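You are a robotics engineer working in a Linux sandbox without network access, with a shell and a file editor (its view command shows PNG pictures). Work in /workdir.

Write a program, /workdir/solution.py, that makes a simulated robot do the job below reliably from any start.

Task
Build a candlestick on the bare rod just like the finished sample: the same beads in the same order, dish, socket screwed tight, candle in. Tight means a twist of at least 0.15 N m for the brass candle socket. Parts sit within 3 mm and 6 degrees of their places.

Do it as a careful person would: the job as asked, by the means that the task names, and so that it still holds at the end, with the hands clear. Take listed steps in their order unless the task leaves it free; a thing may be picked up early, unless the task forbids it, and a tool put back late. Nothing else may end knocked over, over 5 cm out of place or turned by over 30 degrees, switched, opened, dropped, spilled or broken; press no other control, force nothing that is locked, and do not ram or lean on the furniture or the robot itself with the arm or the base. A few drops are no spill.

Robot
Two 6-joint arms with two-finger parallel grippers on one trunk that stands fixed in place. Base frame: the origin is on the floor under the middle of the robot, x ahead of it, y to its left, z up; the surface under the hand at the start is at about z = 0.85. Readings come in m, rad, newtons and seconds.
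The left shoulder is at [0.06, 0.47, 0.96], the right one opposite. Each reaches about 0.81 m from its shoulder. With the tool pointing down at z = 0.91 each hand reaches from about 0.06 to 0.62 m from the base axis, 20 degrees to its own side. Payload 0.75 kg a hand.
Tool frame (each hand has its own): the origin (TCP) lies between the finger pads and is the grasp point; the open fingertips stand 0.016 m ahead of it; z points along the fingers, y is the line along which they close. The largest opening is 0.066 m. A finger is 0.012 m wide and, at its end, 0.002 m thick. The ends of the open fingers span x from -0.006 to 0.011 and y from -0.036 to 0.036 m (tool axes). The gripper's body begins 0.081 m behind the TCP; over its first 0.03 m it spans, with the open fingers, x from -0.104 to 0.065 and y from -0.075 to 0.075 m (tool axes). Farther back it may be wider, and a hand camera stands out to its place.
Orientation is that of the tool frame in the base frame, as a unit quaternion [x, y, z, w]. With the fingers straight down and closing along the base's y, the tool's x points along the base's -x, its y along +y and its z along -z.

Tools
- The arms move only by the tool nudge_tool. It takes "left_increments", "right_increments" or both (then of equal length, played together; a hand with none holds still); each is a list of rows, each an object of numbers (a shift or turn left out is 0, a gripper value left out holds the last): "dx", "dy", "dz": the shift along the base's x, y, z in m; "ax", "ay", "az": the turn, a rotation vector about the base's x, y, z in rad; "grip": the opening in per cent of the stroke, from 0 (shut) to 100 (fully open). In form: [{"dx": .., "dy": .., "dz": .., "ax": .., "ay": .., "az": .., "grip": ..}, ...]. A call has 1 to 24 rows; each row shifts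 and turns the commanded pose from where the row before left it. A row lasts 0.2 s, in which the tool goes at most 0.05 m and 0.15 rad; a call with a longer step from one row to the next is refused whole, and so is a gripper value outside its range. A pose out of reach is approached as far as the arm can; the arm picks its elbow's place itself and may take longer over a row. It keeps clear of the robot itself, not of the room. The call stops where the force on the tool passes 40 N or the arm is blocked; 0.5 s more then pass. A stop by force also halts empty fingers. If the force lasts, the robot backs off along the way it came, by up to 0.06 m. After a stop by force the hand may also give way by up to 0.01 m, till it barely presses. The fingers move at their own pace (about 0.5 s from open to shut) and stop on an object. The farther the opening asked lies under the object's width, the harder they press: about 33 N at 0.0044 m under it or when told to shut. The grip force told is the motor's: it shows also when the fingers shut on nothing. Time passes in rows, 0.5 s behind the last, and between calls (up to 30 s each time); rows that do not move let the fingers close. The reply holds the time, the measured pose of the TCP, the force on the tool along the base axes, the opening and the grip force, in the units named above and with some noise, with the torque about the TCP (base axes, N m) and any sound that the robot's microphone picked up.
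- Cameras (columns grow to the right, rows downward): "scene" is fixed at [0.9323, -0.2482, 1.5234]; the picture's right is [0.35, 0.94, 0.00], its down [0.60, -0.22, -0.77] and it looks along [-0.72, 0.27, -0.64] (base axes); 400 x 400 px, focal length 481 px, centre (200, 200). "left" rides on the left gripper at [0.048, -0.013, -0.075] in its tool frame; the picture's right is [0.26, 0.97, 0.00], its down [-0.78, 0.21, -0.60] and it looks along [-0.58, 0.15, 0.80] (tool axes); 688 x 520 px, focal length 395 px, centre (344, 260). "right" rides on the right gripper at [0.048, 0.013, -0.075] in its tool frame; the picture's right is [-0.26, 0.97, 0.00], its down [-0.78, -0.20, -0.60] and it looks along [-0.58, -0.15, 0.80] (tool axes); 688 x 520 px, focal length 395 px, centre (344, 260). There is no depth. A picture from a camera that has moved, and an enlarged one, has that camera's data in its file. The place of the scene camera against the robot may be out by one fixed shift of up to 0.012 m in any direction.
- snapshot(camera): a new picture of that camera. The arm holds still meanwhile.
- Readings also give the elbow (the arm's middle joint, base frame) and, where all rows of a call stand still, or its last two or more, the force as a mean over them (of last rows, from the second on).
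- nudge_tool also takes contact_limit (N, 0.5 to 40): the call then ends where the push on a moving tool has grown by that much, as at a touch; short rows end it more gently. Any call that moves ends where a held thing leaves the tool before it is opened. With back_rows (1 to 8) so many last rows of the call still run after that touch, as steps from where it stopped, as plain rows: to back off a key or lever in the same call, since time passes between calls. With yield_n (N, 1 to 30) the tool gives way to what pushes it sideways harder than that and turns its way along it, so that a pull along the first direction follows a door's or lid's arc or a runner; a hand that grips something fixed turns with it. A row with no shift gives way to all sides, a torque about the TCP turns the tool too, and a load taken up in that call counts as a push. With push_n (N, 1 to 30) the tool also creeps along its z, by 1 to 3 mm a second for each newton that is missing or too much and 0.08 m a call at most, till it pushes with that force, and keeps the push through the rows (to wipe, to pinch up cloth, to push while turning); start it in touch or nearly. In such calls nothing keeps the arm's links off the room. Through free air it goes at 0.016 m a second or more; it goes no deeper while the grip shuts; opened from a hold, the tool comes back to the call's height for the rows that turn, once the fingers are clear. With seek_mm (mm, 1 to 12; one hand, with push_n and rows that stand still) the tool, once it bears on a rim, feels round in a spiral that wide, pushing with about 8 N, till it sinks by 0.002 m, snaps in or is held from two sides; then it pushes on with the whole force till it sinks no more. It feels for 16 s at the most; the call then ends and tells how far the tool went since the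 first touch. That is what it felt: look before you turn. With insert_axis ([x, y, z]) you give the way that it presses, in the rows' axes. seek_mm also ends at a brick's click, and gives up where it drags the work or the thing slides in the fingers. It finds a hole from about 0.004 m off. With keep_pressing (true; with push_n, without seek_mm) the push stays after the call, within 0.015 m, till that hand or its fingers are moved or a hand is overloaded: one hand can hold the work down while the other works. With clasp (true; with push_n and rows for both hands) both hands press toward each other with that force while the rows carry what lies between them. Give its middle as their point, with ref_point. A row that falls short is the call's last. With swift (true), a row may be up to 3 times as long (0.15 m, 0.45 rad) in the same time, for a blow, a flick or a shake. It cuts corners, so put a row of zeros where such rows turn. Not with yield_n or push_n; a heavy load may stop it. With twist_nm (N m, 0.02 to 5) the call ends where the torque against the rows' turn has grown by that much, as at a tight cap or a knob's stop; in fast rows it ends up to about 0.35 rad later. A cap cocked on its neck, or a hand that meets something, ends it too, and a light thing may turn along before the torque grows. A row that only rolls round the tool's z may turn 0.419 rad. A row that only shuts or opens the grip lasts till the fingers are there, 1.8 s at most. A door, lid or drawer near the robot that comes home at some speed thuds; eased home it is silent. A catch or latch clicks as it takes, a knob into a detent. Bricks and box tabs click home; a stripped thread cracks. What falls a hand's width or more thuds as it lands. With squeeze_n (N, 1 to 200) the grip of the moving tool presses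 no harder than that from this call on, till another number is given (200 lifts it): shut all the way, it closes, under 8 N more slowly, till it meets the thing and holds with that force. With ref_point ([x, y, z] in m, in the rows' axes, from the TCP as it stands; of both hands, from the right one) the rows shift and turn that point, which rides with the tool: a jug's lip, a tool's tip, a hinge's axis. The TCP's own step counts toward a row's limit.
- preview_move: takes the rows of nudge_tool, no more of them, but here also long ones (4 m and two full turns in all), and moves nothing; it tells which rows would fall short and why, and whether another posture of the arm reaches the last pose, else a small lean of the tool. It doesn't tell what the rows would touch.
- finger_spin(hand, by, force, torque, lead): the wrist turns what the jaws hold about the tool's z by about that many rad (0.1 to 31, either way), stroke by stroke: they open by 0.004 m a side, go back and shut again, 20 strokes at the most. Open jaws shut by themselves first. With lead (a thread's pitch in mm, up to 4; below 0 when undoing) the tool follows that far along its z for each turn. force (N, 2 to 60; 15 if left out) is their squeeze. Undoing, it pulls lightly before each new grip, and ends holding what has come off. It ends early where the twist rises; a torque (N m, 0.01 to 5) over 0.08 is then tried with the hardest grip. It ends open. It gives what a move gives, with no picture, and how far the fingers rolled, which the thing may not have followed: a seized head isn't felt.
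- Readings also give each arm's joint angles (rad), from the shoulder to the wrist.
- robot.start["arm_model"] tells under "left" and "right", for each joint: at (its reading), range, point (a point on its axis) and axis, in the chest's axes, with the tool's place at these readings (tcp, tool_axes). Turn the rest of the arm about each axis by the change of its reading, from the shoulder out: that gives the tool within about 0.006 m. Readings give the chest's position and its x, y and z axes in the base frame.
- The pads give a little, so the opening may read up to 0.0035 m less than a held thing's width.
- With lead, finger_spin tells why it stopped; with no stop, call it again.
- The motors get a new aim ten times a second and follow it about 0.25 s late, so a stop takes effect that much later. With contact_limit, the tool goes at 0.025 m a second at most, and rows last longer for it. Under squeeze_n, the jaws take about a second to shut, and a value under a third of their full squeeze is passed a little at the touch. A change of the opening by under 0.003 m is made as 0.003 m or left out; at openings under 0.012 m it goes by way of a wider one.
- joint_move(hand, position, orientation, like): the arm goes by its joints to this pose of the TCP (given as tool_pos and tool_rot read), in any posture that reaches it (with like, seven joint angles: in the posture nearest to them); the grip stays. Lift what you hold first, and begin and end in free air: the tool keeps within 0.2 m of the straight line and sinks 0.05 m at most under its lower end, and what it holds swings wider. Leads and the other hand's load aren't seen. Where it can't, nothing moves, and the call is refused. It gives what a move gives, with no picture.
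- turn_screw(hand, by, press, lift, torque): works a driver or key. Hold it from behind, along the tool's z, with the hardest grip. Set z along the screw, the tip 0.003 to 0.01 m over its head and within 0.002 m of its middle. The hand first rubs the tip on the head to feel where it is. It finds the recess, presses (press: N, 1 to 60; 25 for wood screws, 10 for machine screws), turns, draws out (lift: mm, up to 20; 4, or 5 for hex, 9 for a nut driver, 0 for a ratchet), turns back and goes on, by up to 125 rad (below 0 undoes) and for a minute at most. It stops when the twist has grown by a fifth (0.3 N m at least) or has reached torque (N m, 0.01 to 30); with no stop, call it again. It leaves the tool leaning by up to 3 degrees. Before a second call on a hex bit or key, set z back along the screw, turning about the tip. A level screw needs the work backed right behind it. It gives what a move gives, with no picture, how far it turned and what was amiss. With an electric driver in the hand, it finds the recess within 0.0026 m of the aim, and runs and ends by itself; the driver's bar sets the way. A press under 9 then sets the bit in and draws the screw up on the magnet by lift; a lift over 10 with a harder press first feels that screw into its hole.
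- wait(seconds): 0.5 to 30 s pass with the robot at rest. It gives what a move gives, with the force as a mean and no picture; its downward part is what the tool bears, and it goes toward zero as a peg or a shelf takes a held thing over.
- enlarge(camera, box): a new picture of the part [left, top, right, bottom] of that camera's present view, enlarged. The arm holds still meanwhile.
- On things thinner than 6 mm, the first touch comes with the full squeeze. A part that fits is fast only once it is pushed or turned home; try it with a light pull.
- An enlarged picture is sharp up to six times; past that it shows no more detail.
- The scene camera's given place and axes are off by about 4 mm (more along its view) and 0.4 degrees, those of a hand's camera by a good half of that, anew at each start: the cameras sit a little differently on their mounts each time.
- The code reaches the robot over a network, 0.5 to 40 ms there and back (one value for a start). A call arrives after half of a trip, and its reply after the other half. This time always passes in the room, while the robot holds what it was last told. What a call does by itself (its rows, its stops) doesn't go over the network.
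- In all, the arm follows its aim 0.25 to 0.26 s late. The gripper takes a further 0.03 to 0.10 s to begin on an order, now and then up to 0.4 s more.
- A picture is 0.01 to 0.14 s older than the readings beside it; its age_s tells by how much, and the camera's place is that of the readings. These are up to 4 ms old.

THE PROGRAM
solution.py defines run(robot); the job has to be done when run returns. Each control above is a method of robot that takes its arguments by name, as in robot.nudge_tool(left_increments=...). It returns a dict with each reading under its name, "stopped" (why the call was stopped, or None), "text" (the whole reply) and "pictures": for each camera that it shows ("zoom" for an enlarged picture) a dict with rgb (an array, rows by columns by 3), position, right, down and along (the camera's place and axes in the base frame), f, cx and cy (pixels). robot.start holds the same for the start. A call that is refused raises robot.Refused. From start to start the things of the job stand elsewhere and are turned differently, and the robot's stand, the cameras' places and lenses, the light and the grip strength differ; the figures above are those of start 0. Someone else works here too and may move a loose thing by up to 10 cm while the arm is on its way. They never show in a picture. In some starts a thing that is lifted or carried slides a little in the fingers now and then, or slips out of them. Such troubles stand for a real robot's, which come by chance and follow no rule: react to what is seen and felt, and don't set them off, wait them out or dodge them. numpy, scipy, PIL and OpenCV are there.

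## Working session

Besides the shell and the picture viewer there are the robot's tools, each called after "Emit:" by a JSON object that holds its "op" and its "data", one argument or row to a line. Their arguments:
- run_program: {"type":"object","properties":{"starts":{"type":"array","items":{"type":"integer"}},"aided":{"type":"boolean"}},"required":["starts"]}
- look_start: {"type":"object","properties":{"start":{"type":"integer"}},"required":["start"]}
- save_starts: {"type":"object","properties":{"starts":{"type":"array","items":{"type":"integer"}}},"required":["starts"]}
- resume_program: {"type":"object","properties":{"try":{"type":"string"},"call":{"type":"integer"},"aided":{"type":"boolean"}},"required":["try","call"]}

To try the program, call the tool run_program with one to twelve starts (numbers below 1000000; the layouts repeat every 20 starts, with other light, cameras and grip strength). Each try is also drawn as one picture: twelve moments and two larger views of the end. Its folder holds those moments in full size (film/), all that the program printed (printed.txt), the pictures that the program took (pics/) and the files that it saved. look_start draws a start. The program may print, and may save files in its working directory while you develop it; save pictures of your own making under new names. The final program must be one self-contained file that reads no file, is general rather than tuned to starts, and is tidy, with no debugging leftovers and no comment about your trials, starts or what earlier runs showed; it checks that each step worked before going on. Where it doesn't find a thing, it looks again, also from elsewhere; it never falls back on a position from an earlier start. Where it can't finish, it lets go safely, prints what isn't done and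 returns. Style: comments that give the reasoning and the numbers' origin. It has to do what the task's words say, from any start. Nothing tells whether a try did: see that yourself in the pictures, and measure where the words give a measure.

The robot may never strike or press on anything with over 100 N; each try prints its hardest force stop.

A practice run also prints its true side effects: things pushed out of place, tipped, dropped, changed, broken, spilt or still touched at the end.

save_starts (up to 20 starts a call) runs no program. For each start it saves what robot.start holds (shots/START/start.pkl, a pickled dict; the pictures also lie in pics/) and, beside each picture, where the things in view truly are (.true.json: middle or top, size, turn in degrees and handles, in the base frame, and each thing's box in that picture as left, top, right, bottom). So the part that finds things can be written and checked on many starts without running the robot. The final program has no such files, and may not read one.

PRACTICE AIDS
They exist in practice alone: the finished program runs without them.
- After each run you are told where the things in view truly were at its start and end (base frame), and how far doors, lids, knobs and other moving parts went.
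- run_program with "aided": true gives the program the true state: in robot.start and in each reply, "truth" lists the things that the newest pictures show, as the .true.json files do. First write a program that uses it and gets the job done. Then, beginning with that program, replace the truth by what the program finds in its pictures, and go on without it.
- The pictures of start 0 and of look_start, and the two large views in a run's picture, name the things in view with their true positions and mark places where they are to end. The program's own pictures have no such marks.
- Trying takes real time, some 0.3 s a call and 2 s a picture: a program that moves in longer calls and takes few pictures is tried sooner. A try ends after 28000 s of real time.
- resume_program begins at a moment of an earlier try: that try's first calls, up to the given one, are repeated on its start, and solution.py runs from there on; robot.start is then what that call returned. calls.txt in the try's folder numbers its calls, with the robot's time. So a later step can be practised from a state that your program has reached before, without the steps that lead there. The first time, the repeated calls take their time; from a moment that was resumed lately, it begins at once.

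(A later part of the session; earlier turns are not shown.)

```bash
cd /workdir; cat src/p2_vision.py
```

```text
# ----------------------------------------------------------------------------------------
# Seeing: colour tells what a thing is, its outline fitted to the edges tells where it is.
# ----------------------------------------------------------------------------------------

def white_of(rgb):
    """The table's colour in a picture: the brightest fifth of its unsaturated pixels."""
    rgb = rgb.astype(np.float32)
    low, high = rgb.min(2), rgb.max(2)
    plain = (high - low < 0.2 * high) & (high < 253)
    return np.median(rgb[plain & (low >= np.percentile(low[plain], 80))], axis=0)


def within(x, low, high, soft):
    """1 inside a range, falling to 0 over `soft` across each of its ends."""
    return np.clip(np.minimum(x - low, high - x) / soft + 0.5, 0, 1)


def pick(image, pixels):
    """An image's values at fractional pixels (an array of n x m x 2)."""
    pixels = np.asarray(pixels, np.float32)
    return cv2.remap(image, pixels[..., 0], pixels[..., 1], cv2.INTER_LINEAR,
                     borderMode=cv2.BORDER_CONSTANT, borderValue=0)


class View:
    """A picture with its camera; R has the picture's right, down and along as columns."""

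    def __init__(self, picture, camera, read):
        self.camera, self.read = camera, read
        self.t, self.R = camera.camera_pose(*read)
        self.f, self.centre = picture["f"], np.array([picture["cx"], picture["cy"]]) - 0.5
        # The colour cast stays, but each picture has its own exposure. Only a picture that is
        # nearly all table is dimmed, and by under a third, so a darker "white" isn't the table.
        balanced = picture["rgb"] / camera.white
        level = max(0.7, np.percentile(balanced[::3, ::3].min(axis=2), 90))
        self.rgb = cv2.GaussianBlur((balanced / level).astype(np.float32), (0, 0), 0.7)
        self.size = np.array(self.rgb.shape[1::-1])
        self.hsv = cv2.cvtColor(self.rgb, cv2.COLOR_RGB2HSV)
        # Edges are sought in brightness and two colour differences. Colour weighs more,
        # since shadows make edges in brightness alone.
        self.tone = cv2.transform(self.rgb, np.float32([[.33, .33, .33], [1.3, -1.3, 0], [0, 1.3, -1.3]]))
        self.free = np.ones(self.rgb.shape[:2], np.float32)     # 0 where the view is blocked
        self.likeness = {}

    def clear(self):
        self.free[:] = 1

    def project(self, points):
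        local = (np.asarray(points) - self.t) @ self.R
        return self.centre + self.f * local[..., :2] / np.maximum(local[..., 2:], 0.003)

    def depth(self, point):
        return (point - self.t) @ self.R[:, 2]

    def ray(self, pixel):
        return unit(self.R @ np.r_[(np.asarray(pixel) - self.centre) / self.f, 1])

    def shows(self, point, margin=0.0):
        u = self.project(point)
        return self.depth(point) > 0.02 and bool(np.all((u > margin) & (u < self.size - margin)))

    def block(self, points, margin=0):
        """Marks the convex body spanned by these points as standing in the way."""
        hull = cv2.convexHull(np.clip(self.project(points), -9000, 9000).astype(np.int32))
        cv2.fillConvexPoly(self.free, hull, 0)
        if margin:
            cv2.polylines(self.free, [hull], True, 0, int(2 * margin) + 1)

    def like(self, kind):
        """How well each pixel's colour suits a kind of thing, from 0 to 1."""
        if kind not in self.likeness:
            hue, sat, val = COLOURS[kind]
            h, s, v = cv2.split(self.hsv)
            p = within(s, sat[0] or -1, sat[1] + (sat[1] == 1), 0.02 + 0.15 * sat[0])
            p *= within(v, *val, 0.08)
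            if hue:
                off = (h - np.mean(hue) + 180) % 360 - 180
                p *= within(np.abs(off), -99, np.ptp(hue) / 2, 2 + 0.1 * np.ptp(hue))
            self.likeness[kind] = p.astype(np.float32)
        return self.likeness[kind]


def circles(profile, centre, axis, count=72):
    """Points on the circles (radius, height) around an axis: circles x count x 3."""
    e, g = across(axis)
    a = np.linspace(0, 2 * np.pi, count, endpoint=False)[:, None]
    profile = np.asarray(profile)
    return centre + profile[:, 1, None, None] * axis + profile[:, 0, None, None] * (np.cos(a) * e + np.sin(a) * g)


def border(view, points, count):
    """Evenly spaced points on the outline of a convex body, and its normals in the picture."""
    u = view.project(points)
    order = cv2.convexHull(u.astype(np.float32), returnPoints=False)[:, 0]
    order = np.r_[order, order[0]]
    sides = np.diff(u[order], axis=0)
    length = np.r_[0, np.cumsum(np.linalg.norm(sides, axis=1))]
    at = (np.arange(count) + 0.5) / count * length[-1]
    i = np.searchsorted(length, at) - 1
    part = ((at - length[i]) / (length[i + 1] - length[i]))[:, None]
    return points[order[i]] * (1 - part) + points[order[i + 1]] * part, unit(sides[i][:, ::-1] * [1, -1])


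OUTLINE, HOLE, CREASE = 0, 1, 2


def model_edges(view, shape, centre, axis, inner):
    """Where a shape should show edges: points in space, normals in the picture, sorts."""
    parts = [border(view, circles(shape.profile, centre, axis).reshape(-1, 3), 110) + (OUTLINE,)]
    for r, z, face, hole in shape.rings if inner else ():
        # A circle that is seen from under 9 degrees is too flat to be told from its face.
        if face * unit(view.t - centre - z * axis) @ axis > 0.15:
            ring = circles([(r, z)], centre, axis)[0]
            parts.append(border(view, ring, 24 if r < 0.005 else 40) + (HOLE if hole else CREASE,))
    return (np.vstack([p[0] for p in parts]), np.vstack([p[1] for p in parts]),
            np.concatenate([np.full(len(p[0]), p[2]) for p in parts]))


def find_edges(view, kind, pixels, normals, sorts, reach):
    """For each model point: the offset to the best edge along its normal, and its merit."""
    step = max(0.7, reach / 16)
    n = int(np.ceil(reach / step)) + 5
    t = np.arange(-n, n + 1) * step
    line = pixels[:, None] + t[:, None] * normals[:, None]
    side = normals[:, None, ::-1] * [1.2, -1.2] * step
    tone = (pick(view.tone, line - side) + pick(view.tone, line) + pick(view.tone, line + side)) / 3
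    slope = np.gradient(tone, axis=1)
    rise = np.linalg.norm(slope, axis=2) / (0.25 + np.minimum(tone[..., 0], 0.6))
    colour, free = pick(view.like(kind), line), pick(view.free, line)
    k = np.arange(5, 2 * n - 4)
    inside = (colour[:, k - 3] + colour[:, k - 4] + colour[:, k - 5]) / 3
    outside = (colour[:, k + 3] + colour[:, k + 4] + colour[:, k + 5]) / 3
    brighter = slope[:, k, 0] > 0
    outline = (0.15 + 0.85 * inside) * (np.where(brighter, 1, 0.3) if kind in GREY else 1 - 0.75 * outside)
    hole = brighter * within(tone[:, k - 3, 0], -1, 0.3, 0.25)
    suits = np.select([sorts[:, None] == OUTLINE, sorts[:, None] == HOLE], [outline, hole], 0.6)
    peak = (rise[:, k] >= rise[:, k - 1]) & (rise[:, k] > rise[:, k + 1])
    clear = np.minimum(free[:, k - 3], free[:, k + 3]) > 0.99
    merit = rise[:, k] ** 2 / (rise[:, k] ** 2 + 0.03 ** 2) * rise[:, k] ** 0.25 * 1.5 * suits * peak * clear
    best = np.argmax(merit * np.exp(-1.5 * (t[k] / reach) ** 2), axis=1)
    rows = np.arange(len(best))
    a, b, c = (rise[rows, k[best] + d] for d in (-1, 0, 1))
    offset = t[k[best]] + step * np.clip(0.5 * (a - c) / np.minimum(a - 2 * b + c, -1e-9), -0.5, 0.5)
    return offset, np.minimum(merit[rows, best], 1), clear[:, len(k) // 2]


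def edge_slopes(view, points, normals, pivot):
    """How far each edge moves along its normal (px) as the body shifts and turns."""
    local = (points - view.t) @ view.R
    pull = np.c_[normals, -np.sum(normals * local[:, :2], 1) / local[:, 2]] * view.f / local[:, 2:]
    pull = pull @ view.R.T
    return np.c_[pull, np.cross(points - pivot, pull)]


class Fit:
    """A thing's pose as fitted in one view, and how well the picture bears it out."""

    def __init__(self, centre, axis, information, support, seen, hole):
        self.centre, self.axis = centre, axis
        self.information = information      # 6 x 6, of shift and turn, from the edges alone
        self.support = support              # share of the visible outline that has its edge
        self.seen = seen                    # share of the outline that isn't hidden
        self.hole = hole                    # share of the hole's rim that has its edge


def fit_edges(view, kind, edges_at, centre, axis, spread, reach):
    """Moves a model till its edges lie on the picture's, in ever narrower searches.

    `spread` is how far the first guess may be off (3 shifts, 3 turns), `reach` the first
    search's width in pixels.
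    """
    prior = np.diag(1 / np.asarray(spread, float) ** 2)
    moved = np.zeros(6)
    reaches = [r for r in reach * 0.6 ** np.arange(12) if r > 3.5]
    for reach in reaches[:1] + reaches + [3.5, 3, 3]:
        points, normals, sorts = edges_at(centre, axis, reach)
        offset, merit, seen = find_edges(view, kind, view.project(points), normals, sorts, reach)
        slopes = edge_slopes(view, points, normals, centre)
        change = np.zeros(6)
        for width in np.array([1, 0.5, 0.3, 0.22, 0.22]) * reach:
            # Neighbouring points err together, so each counts as good to 2 px at best.
            weight = merit / (1 + ((offset - slopes @ change) / width) ** 2) ** 2 / max(2, reach / 3) ** 2
            information = slopes.T @ (slopes * weight[:, None])
            change = np.linalg.solve(information + prior, slopes.T @ (weight * offset) - prior @ moved)
        moved += change
        centre, axis = centre + change[:3], turn(change[3:]) @ axis
    hit = (np.abs(offset - slopes @ change) < 1.6) & (merit > 0.04)
    outline, hole = seen & (sorts == OUTLINE), seen & (sorts == HOLE)
    return Fit(centre, axis, information, np.sum(hit & outline) / max(outline.sum(), 8),
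               outline.sum() / np.sum(sorts == OUTLINE), np.sum(hit & hole) / max(hole.sum(), 8))


def fit_part(view, kind, centre, axis=UP, shift=0.01, lean=0.002, reach=0.006):
    """Fits a part near a guessed pose; `shift`, `lean` and `reach` tell how far off that may be."""
    shape = SHAPES[kind]
    scale = view.f / max(view.depth(centre), 0.03)

    def edges_at(c, a, width):
        return model_edges(view, shape, c, a, inner=width < 0.004 * scale or width < 4)

    spread = np.r_[np.broadcast_to(shift, 3), [lean] * 3]
    return fit_edges(view, kind, edges_at, centre, axis, spread, reach * scale)


def match(view, kind, centres, axis=UP, blur=2):
    """How a part suits at each place: its colour inside the outline and just outside, and the
    share of the outline that lies on a contrast within `blur` pixels."""
    shape = SHAPES[kind]
    rays = unit(centres - view.t)
    e = unit(np.cross(rays, axis + [1e-6, 0, 0]))
    a = np.linspace(0, 2 * np.pi, 24, endpoint=False)[:, None]
    ways = np.cos(a) * e[:, None] + np.sin(a) * np.cross(rays, e)[:, None]
    along = ways @ axis
    sideways = ways - along[..., None] * axis
    # The body's farthest point in each of these directions lies on its outline. On a straight
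    # side that is an end of it, so the side's middle is taken where it is nearly as far.
    extent = np.linalg.norm(sideways, axis=2)[..., None] * shape.profile[:, 0] + along[..., None] * shape.profile[:, 1]
    farthest = extent > extent.max(axis=2, keepdims=True) - 0.0001
    r, z = (farthest @ shape.profile / farthest.sum(axis=2, keepdims=True)).transpose(2, 0, 1)
    edge = r[..., None] * unit(sideways) + z[..., None] * axis

    def mean(values, u):
        """Over the points that aren't hidden; more than half hidden counts against it."""
        free = pick(view.free, u)
        return (values * free).sum(axis=1) / np.maximum(free.sum(axis=1), 0.5 * free.shape[1])

    inner, outer, rim = (view.project(centres[:, None] + offsets)
                         for offsets in (np.hstack([0.8 * edge, 0.45 * edge]), edge + 0.005 * ways, edge))
    tone, step = cv2.blur(view.tone, (blur | 1, blur | 1)), 0.8 * blur * unit(outer - rim)
    rise = pick(tone, rim + step) - pick(tone, rim - step)
    size = np.sum(rise ** 2, axis=2) * (rise[..., 0] > 0 if kind in GREY else 1)
    like = view.like(kind)
    return mean(pick(like, inner), inner), mean(pick(like, outer), outer), mean(size / (size + 0.01), rim)


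def candidates(view, kind, allowed, count=3, axis=UP, height=None):
    """The places on the table that look most like this part, with their scores."""
    shape = SHAPES[kind]
    height = TABLE + shape.height / 2 if height is None else height
    stride = int(np.clip(view.f / (view.t[2] - TABLE) * 0.0012, 1, 6))
    coloured = cv2.blur(view.like(kind) * view.free, (4 * stride + 1,) * 2) + (kind == "foot")
    rows, columns = np.nonzero(coloured[::stride, ::stride] > 0.15)
    rays = np.c_[(np.c_[columns, rows] * stride - view.centre) / view.f, np.ones(len(rows))] @ view.R.T
    rays = rays[rays[:, 2] < -0.1]
    centres = view.t + rays * ((height - view.t[2]) / rays[:, 2:])
    centres = centres[allowed(centres)]
    centres = centres[::len(centres) // 20000 + 1]
    if not len(centres):
        return []
    inside, outside, contrast = match(view, kind, centres, axis, max(2, stride))
    # A grey thing's shadow has its colour, so there the outline has to tell.
    colour = np.minimum(1, 2 * inside) if kind in GREY else np.clip(inside - 0.7 * outside, 0, 1)
    return peaks(centres, colour * contrast ** (2 if kind in GREY else 0.5), 1.5 * shape.radius, 0.1, count)


def peaks(places, scores, apart, least, count):
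    """The best places that lie some way apart, with their scores."""
    found, scores = [], scores.copy()
    while len(found) < count and scores.max() > least:
        best = np.argmax(scores)
        found.append((places[best], float(scores[best])))
        scores[np.linalg.norm(places - places[best], axis=1) < apart] = 0
    return found
```

```bash
cd /workdir; cat src/p3_arm.py
```

```text
# ----------------------------------------------------------------------------------------
# The arms: geometry, the errors of their readings, and moving against joint friction.
# ----------------------------------------------------------------------------------------

TIP = 0.016                     # the fingertips stand this far ahead of the TCP
OPEN = 0.066
JOINTS = [0, 1, 3, 4, 5, 6]     # of the seven readings, the third is a dummy
CAMERA_PLACE = {"left": np.array([0.0477, -0.0125, -0.0749]), "right": np.array([0.0477, 0.0125, -0.0749])}
# Half the width of each joint's dead band (rad), measured by moving it to and fro.
DEAD_BAND = np.array([2.5, 17, 8, 3, 4, 3]) * 0.001


def about(axis, a):
    """Rotation matrices about y (1) or z (2), for an array of angles."""
    i, j = (axis + 1) % 3, (axis + 2) % 3
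    R = np.zeros(np.shape(a) + (3, 3))
    R[..., axis, axis] = 1
    R[..., i, i] = R[..., j, j] = np.cos(a)
    R[..., j, i] = np.sin(a)
    R[..., i, j] = -np.sin(a)
    return R


def tool_axes(yaw, tilt):
    """Fingers down and closing level, then tipped by `tilt` toward the heading `yaw`."""
    return about(2, yaw) @ about(1, np.pi - np.asarray(tilt))


def wrap(a):
    return (a + np.pi) % (2 * np.pi) - np.pi


def picture_axes(picture):
    return Rotation.from_matrix(np.c_[picture["right"], picture["down"], picture["along"]]).as_matrix()


def finger_bodies(width):
    """Each finger as two convex bodies (tool frame): from its tip to its knee, and on to its root."""
    bodies = []
    for side in (-1, 1):
        tip = [(x, y, TIP) for x in (-0.001, 0.0093) for y in (0, 0.002)]
        knee = [(x, y, -0.040) for x in (-0.022, 0.027) for y in (0.002, 0.025)]
        root = [(x, y, z) for x, z in ((-0.027, -0.055), (0.036, -0.046), (0.036, -0.060), (-0.02, -0.081), (0.02, -0.081))
                for y in (0.002, 0.028)]
        for body in (tip + knee, knee + root):
            bodies.append((np.array(body) + [0, width / 2, 0]) * [1, side, 1])
    return bodies


class Arm:
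    """One arm. Its joint angles q are: heading, upper arm's lean, elbow, roll, pitch, roll.

    "Read" poses are those that the motors tell; p and R are the true ones, in the frame in
    which the table is level at TABLE.
    """

    # How large the errors tend to be: joint offsets (6, rad), give under weight (4, rad per
    # N m), the camera's turn (3, rad), the shoulder's shift (3, m), the camera's shift (3, m).
    SPREAD = 0.001 * np.array([20, 8, 12, 40, 20, 40, 0.3, 1.5, 2, 5, 4, 4, 2, 3, 3, 2, 2, 2, 2])

    def __init__(self, robot, name):
        self.robot, self.name = robot, name
        start, model = robot.start, robot.start["arm_model"][name]
        chest = np.array(start["chest position"])
        points = np.array(model["point"])[JOINTS] + chest
        tcp = np.array(model["tcp"]) + chest
        self.shoulder = points[1]
        self.links = np.linalg.norm([points[2] - points[1], points[4] - points[2], tcp - points[4]], axis=1)
        q = self.joints_for(tcp, np.array(model["tool_axes"]).T)[0]
        self.signs = np.sign(np.sum(self.jacobian(q)[3:].T * np.array(model["axis"])[JOINTS], axis=1))
        self.zero = q - self.signs * np.array(model["at"])[JOINTS]
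        self.limits = np.sort(self.zero[:, None] + self.signs[:, None] * np.array(model["range"])[JOINTS])

        picture = start["pictures"][name]
        R = Rotation.from_quat(start[name + "_tool_rot"]).as_matrix()
        self.white = white_of(picture["rgb"])
        self.camera_axes = R.T @ picture_axes(picture)
        # The TCP's reading and the camera's place differ by a fixed bias of a millimetre or so.
        self.bias = start[name + "_tool_pos"] - (picture["position"] - R @ CAMERA_PLACE[name])
        self.errors = np.zeros(len(self.SPREAD))
        self.lead = np.zeros(6)         # where each joint's command lies in its dead band
        self.note(start)

    # --- geometry

    def chain(self, q):
        """Elbow, wrist, TCP, and the frames after the forearm, its roll, and at the tool."""
        q = np.asarray(q)
        heading = about(2, q[..., 0])
        elbow = self.shoulder + self.links[0] * (heading @ about(1, q[..., 1]))[..., 2]
        forearm = heading @ about(1, q[..., 1] + q[..., 2])
        wrist = elbow + self.links[1] * forearm[..., 2]
        rolled = forearm @ about(2, q[..., 3])
        R = rolled @ about(1, q[..., 4]) @ about(2, q[..., 5])
        return elbow, wrist, wrist + self.links[2] * R[..., 2], forearm, rolled, R

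    def pose_for(self, q):
        chain = self.chain(q)
        return chain[2], chain[5]

    def jacobian(self, q):
        elbow, wrist, p, forearm, rolled, R = self.chain(q)
        axes = np.array([UP, forearm[:, 1], forearm[:, 1], forearm[:, 2], rolled[:, 1], R[:, 2]])
        return np.vstack([np.cross(axes, p - [self.shoulder, self.shoulder, elbow, wrist, wrist, wrist]).T, axes.T])

    def joints_for(self, p, R):
        """Joint angles (elbow up) for a pose, and the length by which the arm could still stretch."""
        a, b, c = self.links
        d = p - c * R[..., 2] - self.shoulder
        far = np.linalg.norm(d, axis=-1)
        heading = np.arctan2(d[..., 1], d[..., 0])
        bend = np.arccos(np.clip((far ** 2 - a * a - b * b) / (2 * a * b), -1, 1))
        lean = np.arccos(d[..., 2] / far) - np.arctan2(b * np.sin(bend), a + b * np.cos(bend))
        W = np.swapaxes(about(2, heading) @ about(1, lean + bend), -1, -2) @ R
        return np.stack([heading, lean, bend, np.arctan2(W[..., 1, 2], W[..., 0, 2]),
                         np.arccos(np.clip(W[..., 2, 2], -1, 1)),
                         np.arctan2(W[..., 2, 1], -W[..., 2, 0])], axis=-1), a + b - far

    def joint_errors(self, q, errors):
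        """True minus read joint angles: a fixed offset, and a give in step with the weight's torque."""
        elbow, wrist, _, forearm, rolled, R = self.chain(q)
        # The links as point masses (kg), as usual for an arm of this size.
        upper = (0.8, 0.3 * self.shoulder + 0.7 * elbow)
        lower = (0.7, (elbow + wrist) / 2)
        hand = (0.9, wrist + 0.08 * R[..., 2] - 0.015 * R[..., 0])
        torques = [sum(np.sum(np.cross(at - pivot, -9.81 * mass * UP) * axis, -1) for mass, at in masses)
                   for pivot, axis, masses in ((self.shoulder, forearm[..., 1], (upper, lower, hand)),
                                               (elbow, forearm[..., 1], (lower, hand)),
                                               (wrist, forearm[..., 2], (hand,)),
                                               (wrist, rolled[..., 1], (hand,)))]
        result = np.zeros(np.shape(q)) + errors[:6]
        result[..., 1:5] += np.stack(torques, -1) * errors[6:10]
        return result

    def true_pose(self, p, R, errors=None):
        """Where the tool truly is when it is read at p, R."""
        errors = self.errors if errors is None else errors
        q = self.joints_for(p, R)[0]
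        (p0, R0), (p1, R1) = self.pose_for(q), self.pose_for(q + self.joint_errors(q, errors))
        return p + p1 - p0 + errors[13:16], R1 @ np.swapaxes(R0, -1, -2) @ R

    def read_joints(self, p, R):
        """The joint readings at which the tool is truly at p, R."""
        true = self.joints_for(p - self.errors[13:16], R)[0]
        return true - self.joint_errors(true - self.joint_errors(true, self.errors), self.errors)

    def camera_pose(self, p, R, errors=None):
        """The camera's true place and axes when the tool is read at p, R."""
        errors = self.errors if errors is None else errors
        p, R = self.true_pose(p, R, errors)
        return p + R @ (CAMERA_PLACE[self.name] + errors[16:]), R @ turn(errors[10:13]) @ self.camera_axes

    # --- readings and pictures

    def note(self, reply):
        n = self.name
        self.q = self.zero + self.signs * np.array(reply[n + "_joint angles"])[JOINTS]
        self.width = reply[n + "_gripper_width"]
        self.force = np.array(reply.get(n + "_mean force", reply[n + "_ft_force"]))
        self.set_read(reply[n + "_tool_pos"] - self.bias, Rotation.from_quat(reply[n + "_tool_rot"]).as_matrix())
        return reply

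    def set_read(self, p, R):
        self.read = p, R
        self.p, self.R = self.true_pose(p, R)

    def heading(self):
        """The tool's present yaw and tilt."""
        yaw = np.arctan2(-self.R[0, 1], self.R[1, 1])
        return yaw, np.arctan2(self.R[:2, 2] @ [np.cos(yaw), np.sin(yaw)], -self.R[2, 2])

    def view_of(self, picture):
        R = picture_axes(picture) @ self.camera_axes.T
        self.set_read(picture["position"] - R @ CAMERA_PLACE[self.name], R)
        view = View(picture, self, self.read)
        for body in finger_bodies(self.width):
            view.block(self.p + body @ self.R.T, view.f * 0.009)
        return view

    def look(self):
        return self.view_of(self.robot.snapshot(camera=self.name)["pictures"][self.name])

    def look_at(self, points):
        """A picture enlarged till these points just fit into it."""
        picture = self.robot.start["pictures"][self.name]
        box = box_around(picture, *self.camera_pose(*self.read), points)
        return self.view_of(self.robot.enlarge(camera=self.name, box=box)["pictures"]["zoom"])

    def bodies(self):
        """The arm as convex bodies, for what it hides from the other cameras."""
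        boxes = [grid((-0.036, 0.036), (-0.075, 0.075), (-0.081, -0.12)),
                 grid((-0.104, 0.065), (-0.03, 0.03), (-0.07, -0.15))]
        elbow, wrist = self.chain(self.q)[:2]
        cube = grid(*[(-0.035, 0.035)] * 3)
        links = [np.vstack([a + cube, b + cube]) for a, b in ((elbow, wrist), (wrist, (wrist + self.p) / 2))]
        return [self.p + body @ self.R.T for body in finger_bodies(self.width) + boxes] + links

    # --- moving

    def send(self, rows, **options):
        return self.note(self.robot.nudge_tool(**{self.name + "_increments": rows}, **options))

    def rest(self, seconds=0.5):
        return self.note(self.robot.wait(seconds=seconds))

    def grip(self, width, **options):
        return self.send([{"grip": float(np.clip(100 * width / OPEN, 0, 100))}], **options)

    def follow(self, changes, least=0.0015, **options):
        """Takes the joints through these changes from their present angles, one row each.

        A joint stays put till its command has crossed its dead band, so the command leads
        by that much. Joints that are to move by less than `least` are left alone.
        """
        start = self.q.copy()
        changes = changes * (np.abs(changes).max(axis=0) > least)
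        lead, turning_point, commands = self.lead.copy(), np.zeros(6), [self.lead.copy()]
        for change, ahead in zip(changes, np.vstack([changes[1:], changes[-1:]])):
            way = np.sign(ahead - turning_point) * (np.abs(ahead - turning_point) > least)
            lead = np.where(way != 0, way * DEAD_BAND, lead)
            turning_point = np.where(way != 0, ahead, turning_point)
            commands.append(change + lead)
        p, R = self.pose_for(self.joints_for(*self.read)[0] + np.array(commands))
        rows = []
        for shift, twist in zip(np.diff(p, axis=0), rotvec(R[1:] @ np.swapaxes(R[:-1], 1, 2))):
            n = int(max(np.linalg.norm(shift) / 0.048, np.linalg.norm(twist) / 0.145)) + 1
            rows += [dict(zip(("dx", "dy", "dz", "ax", "ay", "az"), (np.r_[shift, twist] / n).tolist()))] * n
        for i in range(0, len(rows), 24):
            reply = self.send(rows[i:i + 24], **options)
            if reply["stopped"]:
                self.lead[:] = 0
                return reply
        # A joint that slid has its command at the band's edge; one that didn't is short of it.
        moved = self.q - start
        slid = (np.abs(changes).max(axis=0) > 0.03) | (moved * lead > 0.002 * DEAD_BAND)
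        short = np.clip(commands[-1] - moved, -0.9 * DEAD_BAND, 0.9 * DEAD_BAND)
        self.lead = np.where(slid, np.sign(lead) * DEAD_BAND, short)
        return reply

    def through(self, p, R, **options):
        """Takes the tool through these true poses."""
        return self.follow(wrap(self.read_joints(p, R) - self.joints_for(*self.read)[0]), **options)

    def straight(self, p, R=None, step=0.02, **options):
        """Moves the tool on a straight line, in rows of about `step`."""
        twist = np.zeros(3) if R is None else rotvec(R @ self.R.T)
        n = int(max(np.linalg.norm(p - self.p) / step, np.linalg.norm(twist) / (5 * step))) + 1
        s = np.arange(1, n + 1)[:, None] / n
        return self.through(self.p + s * (p - self.p), turn(s * twist) @ self.R, **options)

    def adjust(self, shift, twist, upright=0.3, step=0.003, **options):
        """A small move, by those joints that make it most surely.

        Taking up a dead band jolts the tool by about a fifth of the band, and a joint's travel
        is good to a sixth, so it can be better to leave a joint alone. `upright` weighs an
        error in height against one to the side; 0.02 rad weigh as much as 1 mm.
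        """
        weights = np.array([1, 1, upright, 0.05, 0.05, 0.02])
        J, wanted = self.jacobian(self.q) * weights[:, None], np.r_[shift, twist] * weights
        options_by_cost = []
        for free in itertools.product((0, 1), repeat=6):
            K = J * free
            change = np.linalg.solve(K.T @ K + np.diag(np.sum(J ** 2, axis=0)) / 400, K.T @ wanted)
            doubt = free * (np.abs(np.sign(change) * DEAD_BAND - self.lead) / 10 + np.abs(change) / 6 + 0.0003)
            options_by_cost.append((np.sum((J @ change - wanted) ** 2) + np.sum((J * doubt) ** 2), change))
        change = min(options_by_cost, key=lambda option: option[0])[1]
        n = int(np.linalg.norm(shift) / step) + 2
        return self.follow(np.arange(1, n + 1)[:, None] / n * change, least=0.0002, **options)

    def settle(self, p, R, near=0.001, height=0.002, level=0.015, tries=5):
        """Corrects what a move has left over, till the tool is this near its aim."""
        for _ in range(tries):
            shift, twist = p - self.p, rotvec(R @ self.R.T)
            if flat(shift) < near and abs(shift[2]) < height and flat(twist) < level:
                break
            if self.adjust(shift, twist, upright=near / height)["stopped"]:
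                break


def box_around(picture, t, R, points):
    """The box of a camera's view, in its own proportions, that holds these points."""
    size = np.array(picture["rgb"].shape[1::-1], float)
    local = (np.reshape(points, (-1, 3)) - t) @ R
    u = [picture["cx"], picture["cy"]] + picture["f"] * local[:, :2] / np.maximum(local[:, 2:], 0.01)
    half = size / 2 * np.clip((np.ptp(u, axis=0) / size).max(), 1 / 6, 1)      # sharp up to six times
    middle = np.clip((u.min(0) + u.max(0)) / 2, half, size - half)
    return np.r_[middle - half, middle + half].round(1).tolist()
```

```bash
cd /workdir; cat src/p4_plan.py src/p5_room.py
```

```text
# ----------------------------------------------------------------------------------------
# Keeping clear: the room is a list of upright cylinders (x, y, radius, top), the hand a
# cloud of points, the arm's links a row of balls. A pose is (x, y, z, yaw, tilt).
# ----------------------------------------------------------------------------------------

def hand_points(width):
    """Points over the gripper's surface, some 12 mm apart (tool frame)."""
    points = [grid(np.linspace(-0.036, 0.036, 6), np.linspace(-0.075, 0.075, 11), (-0.081, -0.11)),     # rail
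              grid((-0.104, -0.084, -0.064), (-0.025, 0, 0.025), (-0.081, -0.11, -0.14)),               # block
              grid((0.042, 0.065), (-0.025, 0, 0.025), (-0.068, -0.095))]                               # camera
    for body in finger_bodies(width)[::2]:
        for s in (0, 0.15, 0.3, 0.5, 0.75, 1, 1.25):
            corners = body[:4] + s * (body[4:] - body[:4])
            points += [corners, (corners[:2] + corners[2:]) / 2]
    for body in finger_bodies(width)[1::2]:
        points.append(body[4:])
    return np.vstack(points)


def gap_to(points, cylinders):
    """Distance from each set of points (n x m x 3) to the nearest cylinder."""
    if not len(cylinders):
        return np.full(len(points), 1.0)
    x, y, radius, top = np.array(cylinders, np.float32).T
    points = points.astype(np.float32)[..., None]
    beside = np.hypot(points[..., 0, :] - x, points[..., 1, :] - y) - radius
    above = points[..., 2, :] - top
    gap = np.hypot(np.maximum(beside, 0), np.maximum(above, 0)) + np.minimum(np.maximum(beside, above), 0)
    return gap.min(axis=(1, 2))


def reach_margin(arm, poses):
    """How much reach each pose leaves (m; below 0 there is none), a joint's last 0.1 rad as 0.01 m."""
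    poses = np.atleast_2d(poses)
    q, stretch = arm.joints_for(poses[:, :3], tool_axes(poses[:, 3], poses[:, 4]))
    room = np.minimum(q - arm.limits[:, 0], arm.limits[:, 1] - q)[:, [0, 1, 3, 4, 5]].min(axis=1)
    # The wrist must not come near straight, where its two rolls whirl round.
    return np.min([stretch, 0.1 * room + 0.002, 0.1 * (q[:, 4] - 0.3)], axis=0)


def clearance(arm, poses, cloud, cylinders):
    """The least distance from hand, load and arm to the things on the table, for each pose."""
    poses = np.atleast_2d(poses)
    R = tool_axes(poses[:, 3], poses[:, 4])
    elbow, wrist, tcp = arm.chain(arm.joints_for(poses[:, :3], R)[0])[:3]
    s = np.linspace(0, 1, 7)[:, None]
    balls = np.concatenate([elbow[:, None] + s * (wrist - elbow)[:, None],
                            wrist[:, None] + s[1:3] * 1.2 * (tcp - wrist)[:, None]], axis=1)
    return np.minimum(gap_to(poses[:, None, :3] + cloud @ np.swapaxes(R, 1, 2), cylinders),
                      gap_to(balls, cylinders) - 0.045)


def between(corners, step):
    """Poses along the legs between corners, the first left out; a radian counts as 0.25 m."""
    poses = []
    for a, b in zip(corners[:-1], corners[1:]):
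        n = int(max(np.linalg.norm((b - a)[:3]), 0.25 * np.linalg.norm((b - a)[3:])) / step) + 1
        poses.append(a + np.arange(1, n + 1)[:, None] / n * (b - a))
    return np.vstack(poses)


def find_way(arm, start, goal, cloud, cylinders):
    """The corners of a short way between two poses that keeps clear of all things, or None."""
    ends = np.array([start, goal])
    end_gaps = clearance(arm, ends, cloud, cylinders)
    end_reach = reach_margin(arm, ends).min()

    def fits(corners):
        poses = between(corners, 0.012)
        if reach_margin(arm, poses).min() < min(0.008, end_reach - 0.002):
            return False
        # 25 mm covers what the arm trails and sags on its way. An end may lie nearer to a
        # thing than that; from there the room has to grow with the distance.
        away = np.linalg.norm(poses[:, None, :3] - ends[:, :3], axis=2)
        need = np.minimum(0.025, (end_gaps - 0.002 + 0.25 * np.maximum(away - 0.012, 0)).min(axis=1))
        lowest = min(start[2], goal[2], TABLE + 0.09) - 0.001
        return poses[:, 2].min() > lowest and np.all(clearance(arm, poses, cloud, cylinders) > need)

    def raised(pose, z, back):
        return np.r_[pose[:2] + back * unit((arm.shoulder - pose[:3])[:2]), max(z, pose[2]), pose[3:]]

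    ways = [[start, goal]]
    for z in TABLE + np.array([0.09, 0.13, 0.17, 0.21, 0.25, 0.30]):
        for back in (0, 0.06):
            a, b = raised(start, z, back), raised(goal, z, back)
            ways += [[start, a, goal], [start, b, goal], [start, a, b, goal]]
    random = np.random.default_rng(0)
    for _ in range(500):
        via = (start + goal) / 2 + random.normal(size=5) * [0.09, 0.12, 0.06, 0.4, 0.15]
        via[2] = max(via[2], TABLE + 0.1)
        a, b = (raised(end, end[2] + random.choice([0, 0.05, 0.1]), random.choice([0, 0, 0.05])) for end in ends)
        ways.append([start, a, via, b, goal])
    ways.sort(key=lambda way: np.linalg.norm(np.diff(way, axis=0) * [1, 1, 1, 0.1, 0.1], axis=1).sum() + 0.02 * len(way))
    return next((way for way in ways if fits(way)), None)


def travel(arm, way):
    """Goes along a way at 0.12 m/s, slower into each corner so that the lagging arm doesn't cut it."""
    poses = []
    for a, b in zip(way[:-1], way[1:]):
        leg = between([a, b], 0.024)
        last = leg[-2] if len(leg) > 1 else a
        if np.abs(b - a).max() > 1e-6:
            poses += [leg[:-1], last + np.array([[0.55], [0.87], [1]]) * (b - last)]
    if not poses:
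        return None
    poses = np.vstack(poses)
    return arm.through(poses[:, :3], tool_axes(poses[:, 3], poses[:, 4]))["stopped"]


# ----------------------------------------------------------------------------------------
# The room: what stands where, and the calibration of arms and cameras against it.
# ----------------------------------------------------------------------------------------

FOOT_TOP = TABLE + SHAPES["foot"].height
ROD_TOP = TABLE + 0.1778
ROD_RADIUS = 0.003
STACK_TOP = TABLE + 0.1605      # the beads fill the rod up to here; the rest is for dish and socket
SAMPLE_TOP = TABLE + 0.262
LOOSE = BEADS + ("dish", "socket", "candle")


class GiveUp(Exception):
    """The job can't be finished."""


class Overview:
    """The fixed camera."""

    # Its errors as described: the shift against the robot (m), and the turn (rad).
    SPREAD = np.array([0.008] * 3 + [0.006] * 3)

    def __init__(self, robot):
        self.robot, self.picture = robot, robot.start["pictures"]["scene"]
        self.white = white_of(self.picture["rgb"])
        self.read = np.array(self.picture["position"]), picture_axes(self.picture)
        self.errors = np.zeros(6)

    def camera_pose(self, t, R, errors=None):
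        errors = self.errors if errors is None else errors
        return t + errors[:3], turn(errors[3:]) @ R

    def look(self):
        return View(self.robot.snapshot(camera="scene")["pictures"]["scene"], self, self.read)

    def look_at(self, points):
        box = box_around(self.picture, *self.camera_pose(*self.read), points)
        return View(self.robot.enlarge(camera="scene", box=box)["pictures"]["zoom"], self, self.read)


class Thing:
    """Something that rests on the table, as last seen."""

    def __init__(self, kind, centre, axis=UP):
        self.kind, self.shape, self.centre, self.axis = kind, SHAPES[kind], np.array(centre), axis

    def points(self):
        return circles(self.shape.profile, self.centre, self.axis, 16).reshape(-1, 3)

    def cylinder(self):
        points = self.points()
        radius = np.linalg.norm(points[:, :2] - self.centre[:2], axis=1).max()
        return (*self.centre[:2], radius, points[:, 2].max())


def column(xy, radius, bottom, top):
    """The corners of an upright cylinder."""
    return circles([(radius, bottom), (radius, top)], np.r_[xy[:2], 0], UP, 16).reshape(-1, 3)


def in_work_area(centres):
    """Where a hand could get at a thing."""
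    x, y = centres[..., 0], centres[..., 1]
    return (x > 0.15) & (x < 0.72) & (np.abs(y) < 0.62)


def near(centre, radius):
    return lambda centres: np.linalg.norm(centres[..., :2] - centre[:2], axis=-1) < radius


def search(view, kind, allowed, count=3, axis=UP, height=None, sure=True):
    """Fits of a part at the likeliest places, each with a merit from 0 to 1, the best first.

    With a calibrated camera (`sure`) the part has to rest on the table, which tests its size.
    """
    fits = []
    for centre, _ in candidates(view, kind, allowed, count, axis, height):
        rise = 0.02 if not sure else 0.004 if kind == "candle" else 0.001
        fit = fit_part(view, kind, centre, axis, (0.02, 0.02, rise), 0.002 if sure else 0.04, 0.003 if sure else 0.007)
        inside, outside, _ = np.ravel(match(view, kind, fit.centre[None], fit.axis))
        fit.merit = fit.support * min(1, fit.seen / 0.5) * np.clip(1.5 * inside - 0.6 * outside * (kind not in GREY), 0, 1)
        fits.append(fit)
    return sorted(fits, key=lambda fit: -fit.merit)


def along_axis(view, image, places, heights, sideways):
    """An image's values over places on the table, this far to the side of their axes (places x heights)."""
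    places = np.atleast_2d(places) * [1, 1, 0]
    side = np.cross(UP, unit((view.t - places) * [1, 1, 0]))
    return pick(image, view.project((places + sideways * side)[:, None] + np.asarray(heights)[:, None] * UP))


def likely_feet(view, beaded):
    """Places where a grey disc lies under a bare rod, or under a stack of beads."""
    places = grid(np.arange(0.15, 0.72, 0.004), np.arange(-0.62, 0.62, 0.004), [(TABLE + FOOT_TOP) / 2])
    heights = np.linspace(FOOT_TOP + 0.005, ROD_TOP - 0.02, 14)
    scores = []
    for chunk in np.array_split(places, 4):
        if beaded:
            coloured = np.max([view.like(kind) for kind in BEADS if kind != "black"], axis=0)
            scores.append(np.mean([along_axis(view, coloured, chunk, heights, d) for d in (-0.012, 0, 0.012)], axis=(0, 2)))
        else:
            left, middle, right = (along_axis(view, view.like("rod"), chunk, heights, d) for d in (-0.009, 0, 0.009))
            scores.append(np.clip(middle - np.maximum(left, right), 0, 1).mean(axis=1))
    scores = np.concatenate(scores)
    best = np.argsort(-scores)[:1500]
    inside, _, contrast = match(view, "foot", places[best], blur=3)
    return peaks(places[best], scores[best] * inside * contrast, 0.03, 0.03, 3)


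def read_beads(view, foot):
    """The beads on a candlestick from the bottom up, or None where they don't add up.

    Each colour is sought along the axis as the camera sees it. There is one loose bead of
    each colour, so the colours that show most clearly are taken till the rod is full.
    """
    slope = (view.t[2] - TABLE - 0.1) / flat(view.t - foot)
    # Seen from above, a bead's front covers the axis lower down than the bead sits.
    heights = np.arange(FOOT_TOP - 0.012 * slope, STACK_TOP - 0.028 * slope, 0.0005)
    found = []
    for kind in BEADS:
        like = np.mean([along_axis(view, view.like(kind), foot, heights, d)[0] for d in (-0.008, -0.004, 0.004, 0.008)], axis=0)
        like = np.convolve(like, np.ones(13) / 13, "same")          # over 6 mm, half the thinnest bead
        found.append((like.max(), heights[like > 0.9 * like.max()].mean() if like.max() else 0, kind))
    order, level = [], FOOT_TOP
    for clearness, height, kind in sorted(found, reverse=True):
        if clearness > 0.2 and level < STACK_TOP - 0.004:
            order.append((height, kind))
            level += SHAPES[kind].height
    read_beads.found = found
    return [kind for _, kind in sorted(order)] if abs(level - STACK_TOP) < 0.004 else None


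class Room:
    """What is known of the table, kept up to date from every picture."""

    def __init__(self, robot):
        self.arms = [Arm(robot, name) for name in HANDS]
        self.scene = Overview(robot)
        self.things = {}        # the loose parts on the table and the block, by kind
        self.cups = []
        self.foot = self.sample = None
        self.built = []         # the kinds on the rod, from the bottom up
        self.sightings = []

    def level(self):
        """The height on which the next bead comes to rest."""
        return FOOT_TOP + sum(SHAPES[kind].height for kind in self.built if kind in BEADS)

    def candlestick(self):
        """The work so far, as cylinders."""
        x, y = self.foot.centre[:2]
        parts = [self.foot.cylinder(), (x, y, ROD_RADIUS, ROD_TOP), (x, y, 0.025, self.level())]
        tops = {"dish": self.level() + 0.009, "socket": ROD_TOP + 0.032, "candle": SAMPLE_TOP}
        return parts + [(x, y, SHAPES[kind].radius, top) for kind, top in tops.items() if kind in self.built]

    def the_sample(self):
        x, y = self.sample.centre[:2]
        return [self.sample.cylinder(), (x, y, 0.028, ROD_TOP), (x, y, 0.014, SAMPLE_TOP)]

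    def obstacles(self, without=None):
        others = [thing.cylinder() for thing in [*self.things.values(), *self.cups] if thing is not without]
        return others + self.the_sample() + ([] if without is self.foot else self.candlestick())

    def hide(self, view, cylinders, margin=0.002):
        for x, y, radius, top in cylinders:
            points = column((x, y), radius + margin, TABLE, top + margin)
            if view.depth(points).min() > 0.02:
                view.block(points)

    def hide_arms(self, view):
        for arm in self.arms:
            for body in arm.bodies() if arm is not view.camera else ():
                if view.depth(body).min() > 0.02:
                    view.block(body, view.f * 0.006)

    def confirm(self, kind, centre, axis=UP, hidden=()):
        """Fits a thing in a close-up of the place where it seems to be."""
        shape = SHAPES[kind]
        view = self.scene.look_at(circles(shape.profile * 1.1 + [0.018, 0], centre, axis, 12))
        self.hide_arms(view)
        self.hide(view, hidden)
        fits = search(view, kind, near(centre, 0.025), 1, axis, centre[2])
        return (view, fits[0]) if fits else (view, None)
```

```bash
cd /workdir; cat dev/mk.sh dev/rec.py dev/dv.py dev/fake.py dev/d1.py; ls dev runs start0/pics shots/0 shots/0/pics; cat shots/0/pics/*scene*.true.json | head -c 3000
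```

```text
#!/bin/bash
cd /workdir; cat src/p*.py dev/rec.py "$@" > solution.py; python3 -m py_compile solution.py


# ---- development only: records every call
import pickle as _pk
class Rec:
    def __init__(s,r):
        s._r=r; s.start=r.start; s.Refused=r.Refused; s.log=[]; s.truth={}; s.n=0; s._t(r.start); s.clock=0
    def _t(s,r):
        K={'teal':'teal','yellow':'yellow','green':'green','blue':'blue ball','purple':'purple','red':'red ring','pink':'pink','black':'black disc','orange':'orange','dish':'drip dish','socket':'socket','candle':'cream candle','foot':'candlestick foot','sample':'sample','block':'candle block'}
        for t in r.get('truth') or []:
            for k,n in K.items():
                if n in t['name'] and 'centre' in t: s.truth[k]=t
            if 'cup' in t['name']: s.truth['cup%d'%round(t['centre'][1]*20)]=t
    def __getattr__(s,name):
        f=getattr(s._r,name)
        def g(**k):
            r=f(**k); s._t(r); s.n+=1; s.clock=r.get('clock',s.clock)
            d={a:b for a,b in r.items() if a!='pictures'}; d.update(call=name,args=k,n=s.n)
            if r.get('pictures'): d['pics']={c:{a:b for a,b in p.items() if a!='rgb'} for c,p in r['pictures'].items()}
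            s.log.append(d); return r
        return g
    def save(s,**k): _pk.dump(dict(log=s.log,start=s.start,**k),open('log.pkl','wb'))
import sys,glob,json,pickle,os
import numpy as np,cv2
np.set_printoptions(precision=1,suppress=True,linewidth=220)
for _f in sorted(glob.glob('/workdir/src/p*.py')): exec(compile(open(_f).read(),_f,'exec'))
def load(f):
    p={k:(np.array(v) if isinstance(v,list) else v) for k,v in json.load(open(f[:-4]+'.json')).items()}
    p['rgb']=cv2.imread(f)[...,::-1].copy(); return p
def nview(p,white):
    R=Rotation.from_matrix(np.c_[p['right'],p['down'],p['along']]).as_matrix()
    v=View(p,white,np.array(p['position']),R); v.img=p['rgb'].copy(); return v
def draw(v,kind,c,a,col=(255,0,0),img=None):
    X,N,S=model_edges(v,SHAPES[kind] if isinstance(kind,str) else kind,c,a,True)
    for u in v.project(X): cv2.circle(v.img if img is None else img,tuple(np.clip(u*16,-1e6,1e6).astype(int)),14,col,-1,cv2.LINE_AA,4)
def sheet(ims,cols,w,name='/workdir/dev/m.png',labels=None):
    ims=[cv2.resize(i,(w,int(i.shape[0]*w/i.shape[1])),interpolation=cv2.INTER_AREA if i.shape[1]>w else cv2.INTER_CUBIC) for i in ims]
    h=max(i.shape[0] for i in ims); m=np.zeros((h*((len(ims)+cols-1)//cols),w*cols,3),np.uint8)
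    for k,i in enumerate(ims):
        if labels: cv2.putText(i,str(labels[k]),(3,13),0,0.45,(0,0,0),3); cv2.putText(i,str(labels[k]),(3,13),0,0.45,(255,255,0),1)
        m[h*(k//cols):h*(k//cols)+i.shape[0],w*(k%cols):w*(k%cols+1)]=i
    cv2.imwrite(name,m[...,::-1])
KEY={'teal':'teal','yellow':'yellow','green':'green','blue':'blue ball','purple':'purple','red':'red ring','pink':'pink','black':'black disc','orange':'orange','dish':'drip dish','socket':'socket','candle':'cream candle','foot':'candlestick foot','sample':'sample','block':'candle block'}
def truth_of(things):
    T={}
    for t in things:
        for k,n in KEY.items():
            if n in t['name'] and 'centre' in t: T[k]=np.array(t['centre'])
    return T
def shot_truth(s):
    th=[]
    for c in('scene','left','right'): th+=json.load(open(f'/workdir/shots/{s%20}/pics/000_{c}.true.json'))['things']
    return truth_of(th)
exec(open('/workdir/dev/dv.py').read())
np.set_printoptions(precision=2,suppress=True,linewidth=220)
import time
class Fake:
    """scene pictures from a start picture, zooms cut from a 3x mosaic where there is one"""
    def __init__(s,n):
        f=f'/workdir/runs/010_start{n}/mosaic.pkl'; s.n=0
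        if os.path.exists(f):
            M=pickle.load(open(f,'rb')); s.start=M['start']; big=M['pic']['rgb'].astype(np.float32); sm=s.start['pictures']['scene']['rgb']
            up=cv2.resize(sm,(1200,1200)).astype(np.float32)
            for y in(0,400,800):
                for x in(0,400,800):
                    t=big[y:y+400,x:x+400]; t*=np.median((up[y:y+400,x:x+400]+1)/(t+1))
            s.big=np.clip(big,0,255).astype(np.uint8)
        else:
            s.start=pickle.load(open(f'/workdir/shots/{n}/start.pkl','rb')); s.big=cv2.resize(s.start['pictures']['scene']['rgb'],(1200,1200),interpolation=cv2.INTER_CUBIC)
    def snapshot(s,camera): return {'pictures':{camera:s.start['pictures'][camera]}}
    def enlarge(s,camera,box):
        s.n+=1; p=s.start['pictures']['scene']; k=400/(box[2]-box[0])
        M=np.array([[3/k,0,box[0]*3+1.5/k-.5],[0,3/k,box[1]*3+1.5/k-.5]])
        return {'pictures':{'zoom':dict(p,rgb=cv2.warpAffine(s.big,M,(400,400),flags=cv2.INTER_CUBIC|cv2.WARP_INVERSE_MAP),f=p['f']*k,cx=(p['cx']-box[0])*k,cy=(p['cy']-box[1])*k)}}
MOS=[20,21,27,28,29,34,35,36,38,39]
exec(open('/workdir/dev/fake.py').read())
for s in MOS+list(range(20)):
    T=shot_truth(s); room=Room(Fake(s)); t0=time.time()
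    v=room.scene.look(); room.hide_arms(v); o='%2d'%s
    for role in('foot','sample'):
        c=likely_feet(v,role=='sample'); o+=' %s '%role+' '.join('%.2f@%.0f'%(x[1],1e3*flat(x[0]-T[role])) for x in c[:2])
        if c:
            xy=c[0][0]; w,f=room.confirm('foot',xy,hidden=[(*xy[:2],0.02 if role=='sample' else 0.002,ROD_TOP)])
            if f: o+=' -> m%.2f s%.2f e%.0f |'%(f.merit,f.support,1e3*flat(f.centre-T[role]))
    if f:
        w=room.scene.look_at(column(f.centre,0.03,TABLE+0.01,STACK_TOP)); r=read_beads(w,f.centre)
        o+=str(r==['teal','yellow','purple','pink','black','orange','green'] or r)+' '+' '.join('%s%2.0f'%(k[:2],99*m) for m,_,k in read_beads.found)
    print(o,'%.1fs'%(time.time()-t0))
dev:
a1.py
a2.py
a3.py
a4.py
a5.py
a6.py
a7.py
base.py
c1.py
c10.py
c2.py
c3.py
c4.py
c5.py
c6.py
c7.py
c8.py
c9.py
cal008.pkl
col.py
d1.py
d2.py
d3.py
dv.py
e1.py
e2.py
e3.py
e4.py
e5.py
e6.py
e7.py
fake.py
fits.pkl
kin.py
lst.py
lst.txt
m.png
m10.png
m17.png
m3.png
m5.png
mk.sh
mont.py
obs008.pkl
rec.py
sc0.png
sc1.png
show.sh

runs:
002_start0
003_start0
004_start0
005_start0
006_start0
007_start5
008_start10
008_start17
008_start3
008_start5
009_start5
010_start20
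010_start21
010_start27
010_start28
010_start29
010_start34
010_start35
010_start36
010_start38
010_start39

shots/0:
pics
start.pkl

shots/0/pics:
000_left.json
000_left.png
000_left.true.json
000_right.json
000_right.png
000_right.true.json
000_scene.json
000_scene.png
000_scene.true.json

start0/pics:
000_left.json
000_left.png
000_right.json
000_right.png
000_scene.json
000_scene.png
{"time_s": 0.0, "things": [{"name": "candlestick foot", "centre": [0.35, 0.022, 0.939], "size": [0.104, 0.104, 0.178], "yaw": -86.0, "tilt": 0, "foot_top_z": [0.85, 1.028], "box": [202, 176, 257, 271]}, {"name": "teal cone bead", "centre": [0.351, -0.186, 0.86], "size": [0.05, 0.05, 0.02], "yaw": -40.0, "tilt": 0, "foot_top_z": [0.85, 0.87], "box": [108, 266, 136, 291]}, {"name": "yellow ball bead", "centre": [0.26, 0.008, 0.863], "size": [0.031, 0.031, 0.026], "yaw": 159.0, "tilt": 0, "foot_top_z": [0.85, 0.876], "box": [198, 210, 214, 225]}, {"name": "purple ring bead", "centre": [0.457, -0.054, 0.857], "size": [0.049, 0.049, 0.015], "yaw": -79.0, "tilt": 0, "foot_top_z": [0.85, 0.865], "box": [198, 289, 227, 314]}, {"name": "pink drum bead", "centre": [0.312, 0.238, 0.861], "size": [0.034, 0.034, 0.021], "yaw": -4.0, "tilt": 0, "foot_top_z": [0.85, 0.871], "box": [310, 200, 328, 217]}, {"name": "black disc bead", "centre": [0.275, -0.088, 0.856], "size": [0.047, 0.047, 0.012], "yaw": -93.0, "tilt": 0, "foot_top_z": [0.85, 0.862], "box": [150, 226, 175, 247]}, {"name": "orange spindle bead", "centre": [0.323, 0.142, 0.86], "size": [0.044, 0.044, 0.02], "yaw": -43.0, "tilt": 0, "foot_top_z": [0.85, 0.87], "box": [268, 214, 291, 232]}, {"name": "green ball bead", "centre": [0.275, -0.231, 0.863], "size": [0.031, 0.031, 0.026], "yaw": -159.0, "tilt": 0, "foot_top_z": [0.85, 0.876], "box":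 [81, 244, 98, 261]}, {"name": "grey drip dish", "centre": [0.441, 0.135, 0.855], "size": [0.056, 0.056, 0.009], "yaw": -88.0, "tilt": 0, "foot_top_z": [0.85, 0.859], "box": [290, 255, 321, 278]}, {"name": "cream candle", "centre": [0.27, -0.177, 0.89], "size": [0.021, 0.021, 0.08], "yaw": 46.0, "tilt": 0, "foot_top_z": [0.85, 0.93], "box": [108, 215, 123, 251]}, {"name": "brass candle socket", "centre": [0.375, -0.306, 0.865], "size": [0.028, 0.028, 0.03], "yaw": 119.0, "tilt": 0, "foot_top_z": [0.85, 0.88], "box": [44, 291, 64, 313]}, {"name": "finished sample candlestick", "centre": [0.405, 0.256, 0.98], "size": [0.104, 0.104, 0.26], "yaw": -83.0, "tilt": 0, "foot_top_z": [0.85, 1.11], "box": [323, 121, 388, 259]}, {"name": "blue ball bead", "centre": [0.356, -0.08, 0.863], "size": [0.031, 0.031, 0.026], "yaw": -90.0, "tilt": 0, "foot_top_z": [0.85, 0.876], "box": [171, 253, 188, 270]}, {"name": "clean paper cup", "centre": [0.54, 0.285, 0.892], "size": [0.075, 0.073, 0.083], "yaw": -95.0, "tilt": 0, "foot_top_z": [0.85, 0.933], "box": [396, 244, 400, 294]}, {"name": "candle block", "centre": [0.438, -0.17, 0.862], "size": [0.05, 0.05, 0.024], "yaw": -90.0, "tilt": 0, "foot_top_z": [0.85, 0.874], "box": [124, 291, 162, 331]}, {"name": "clean paper cup", "centre": [0.55, 0.19, 0.892], "size": [0.075, 0.073, 0.083], "yaw": -40.0, "tilt": 0, "foot_top_z": [0.85, 0.933], "box": [350, 257, 400, 319]}]}
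```

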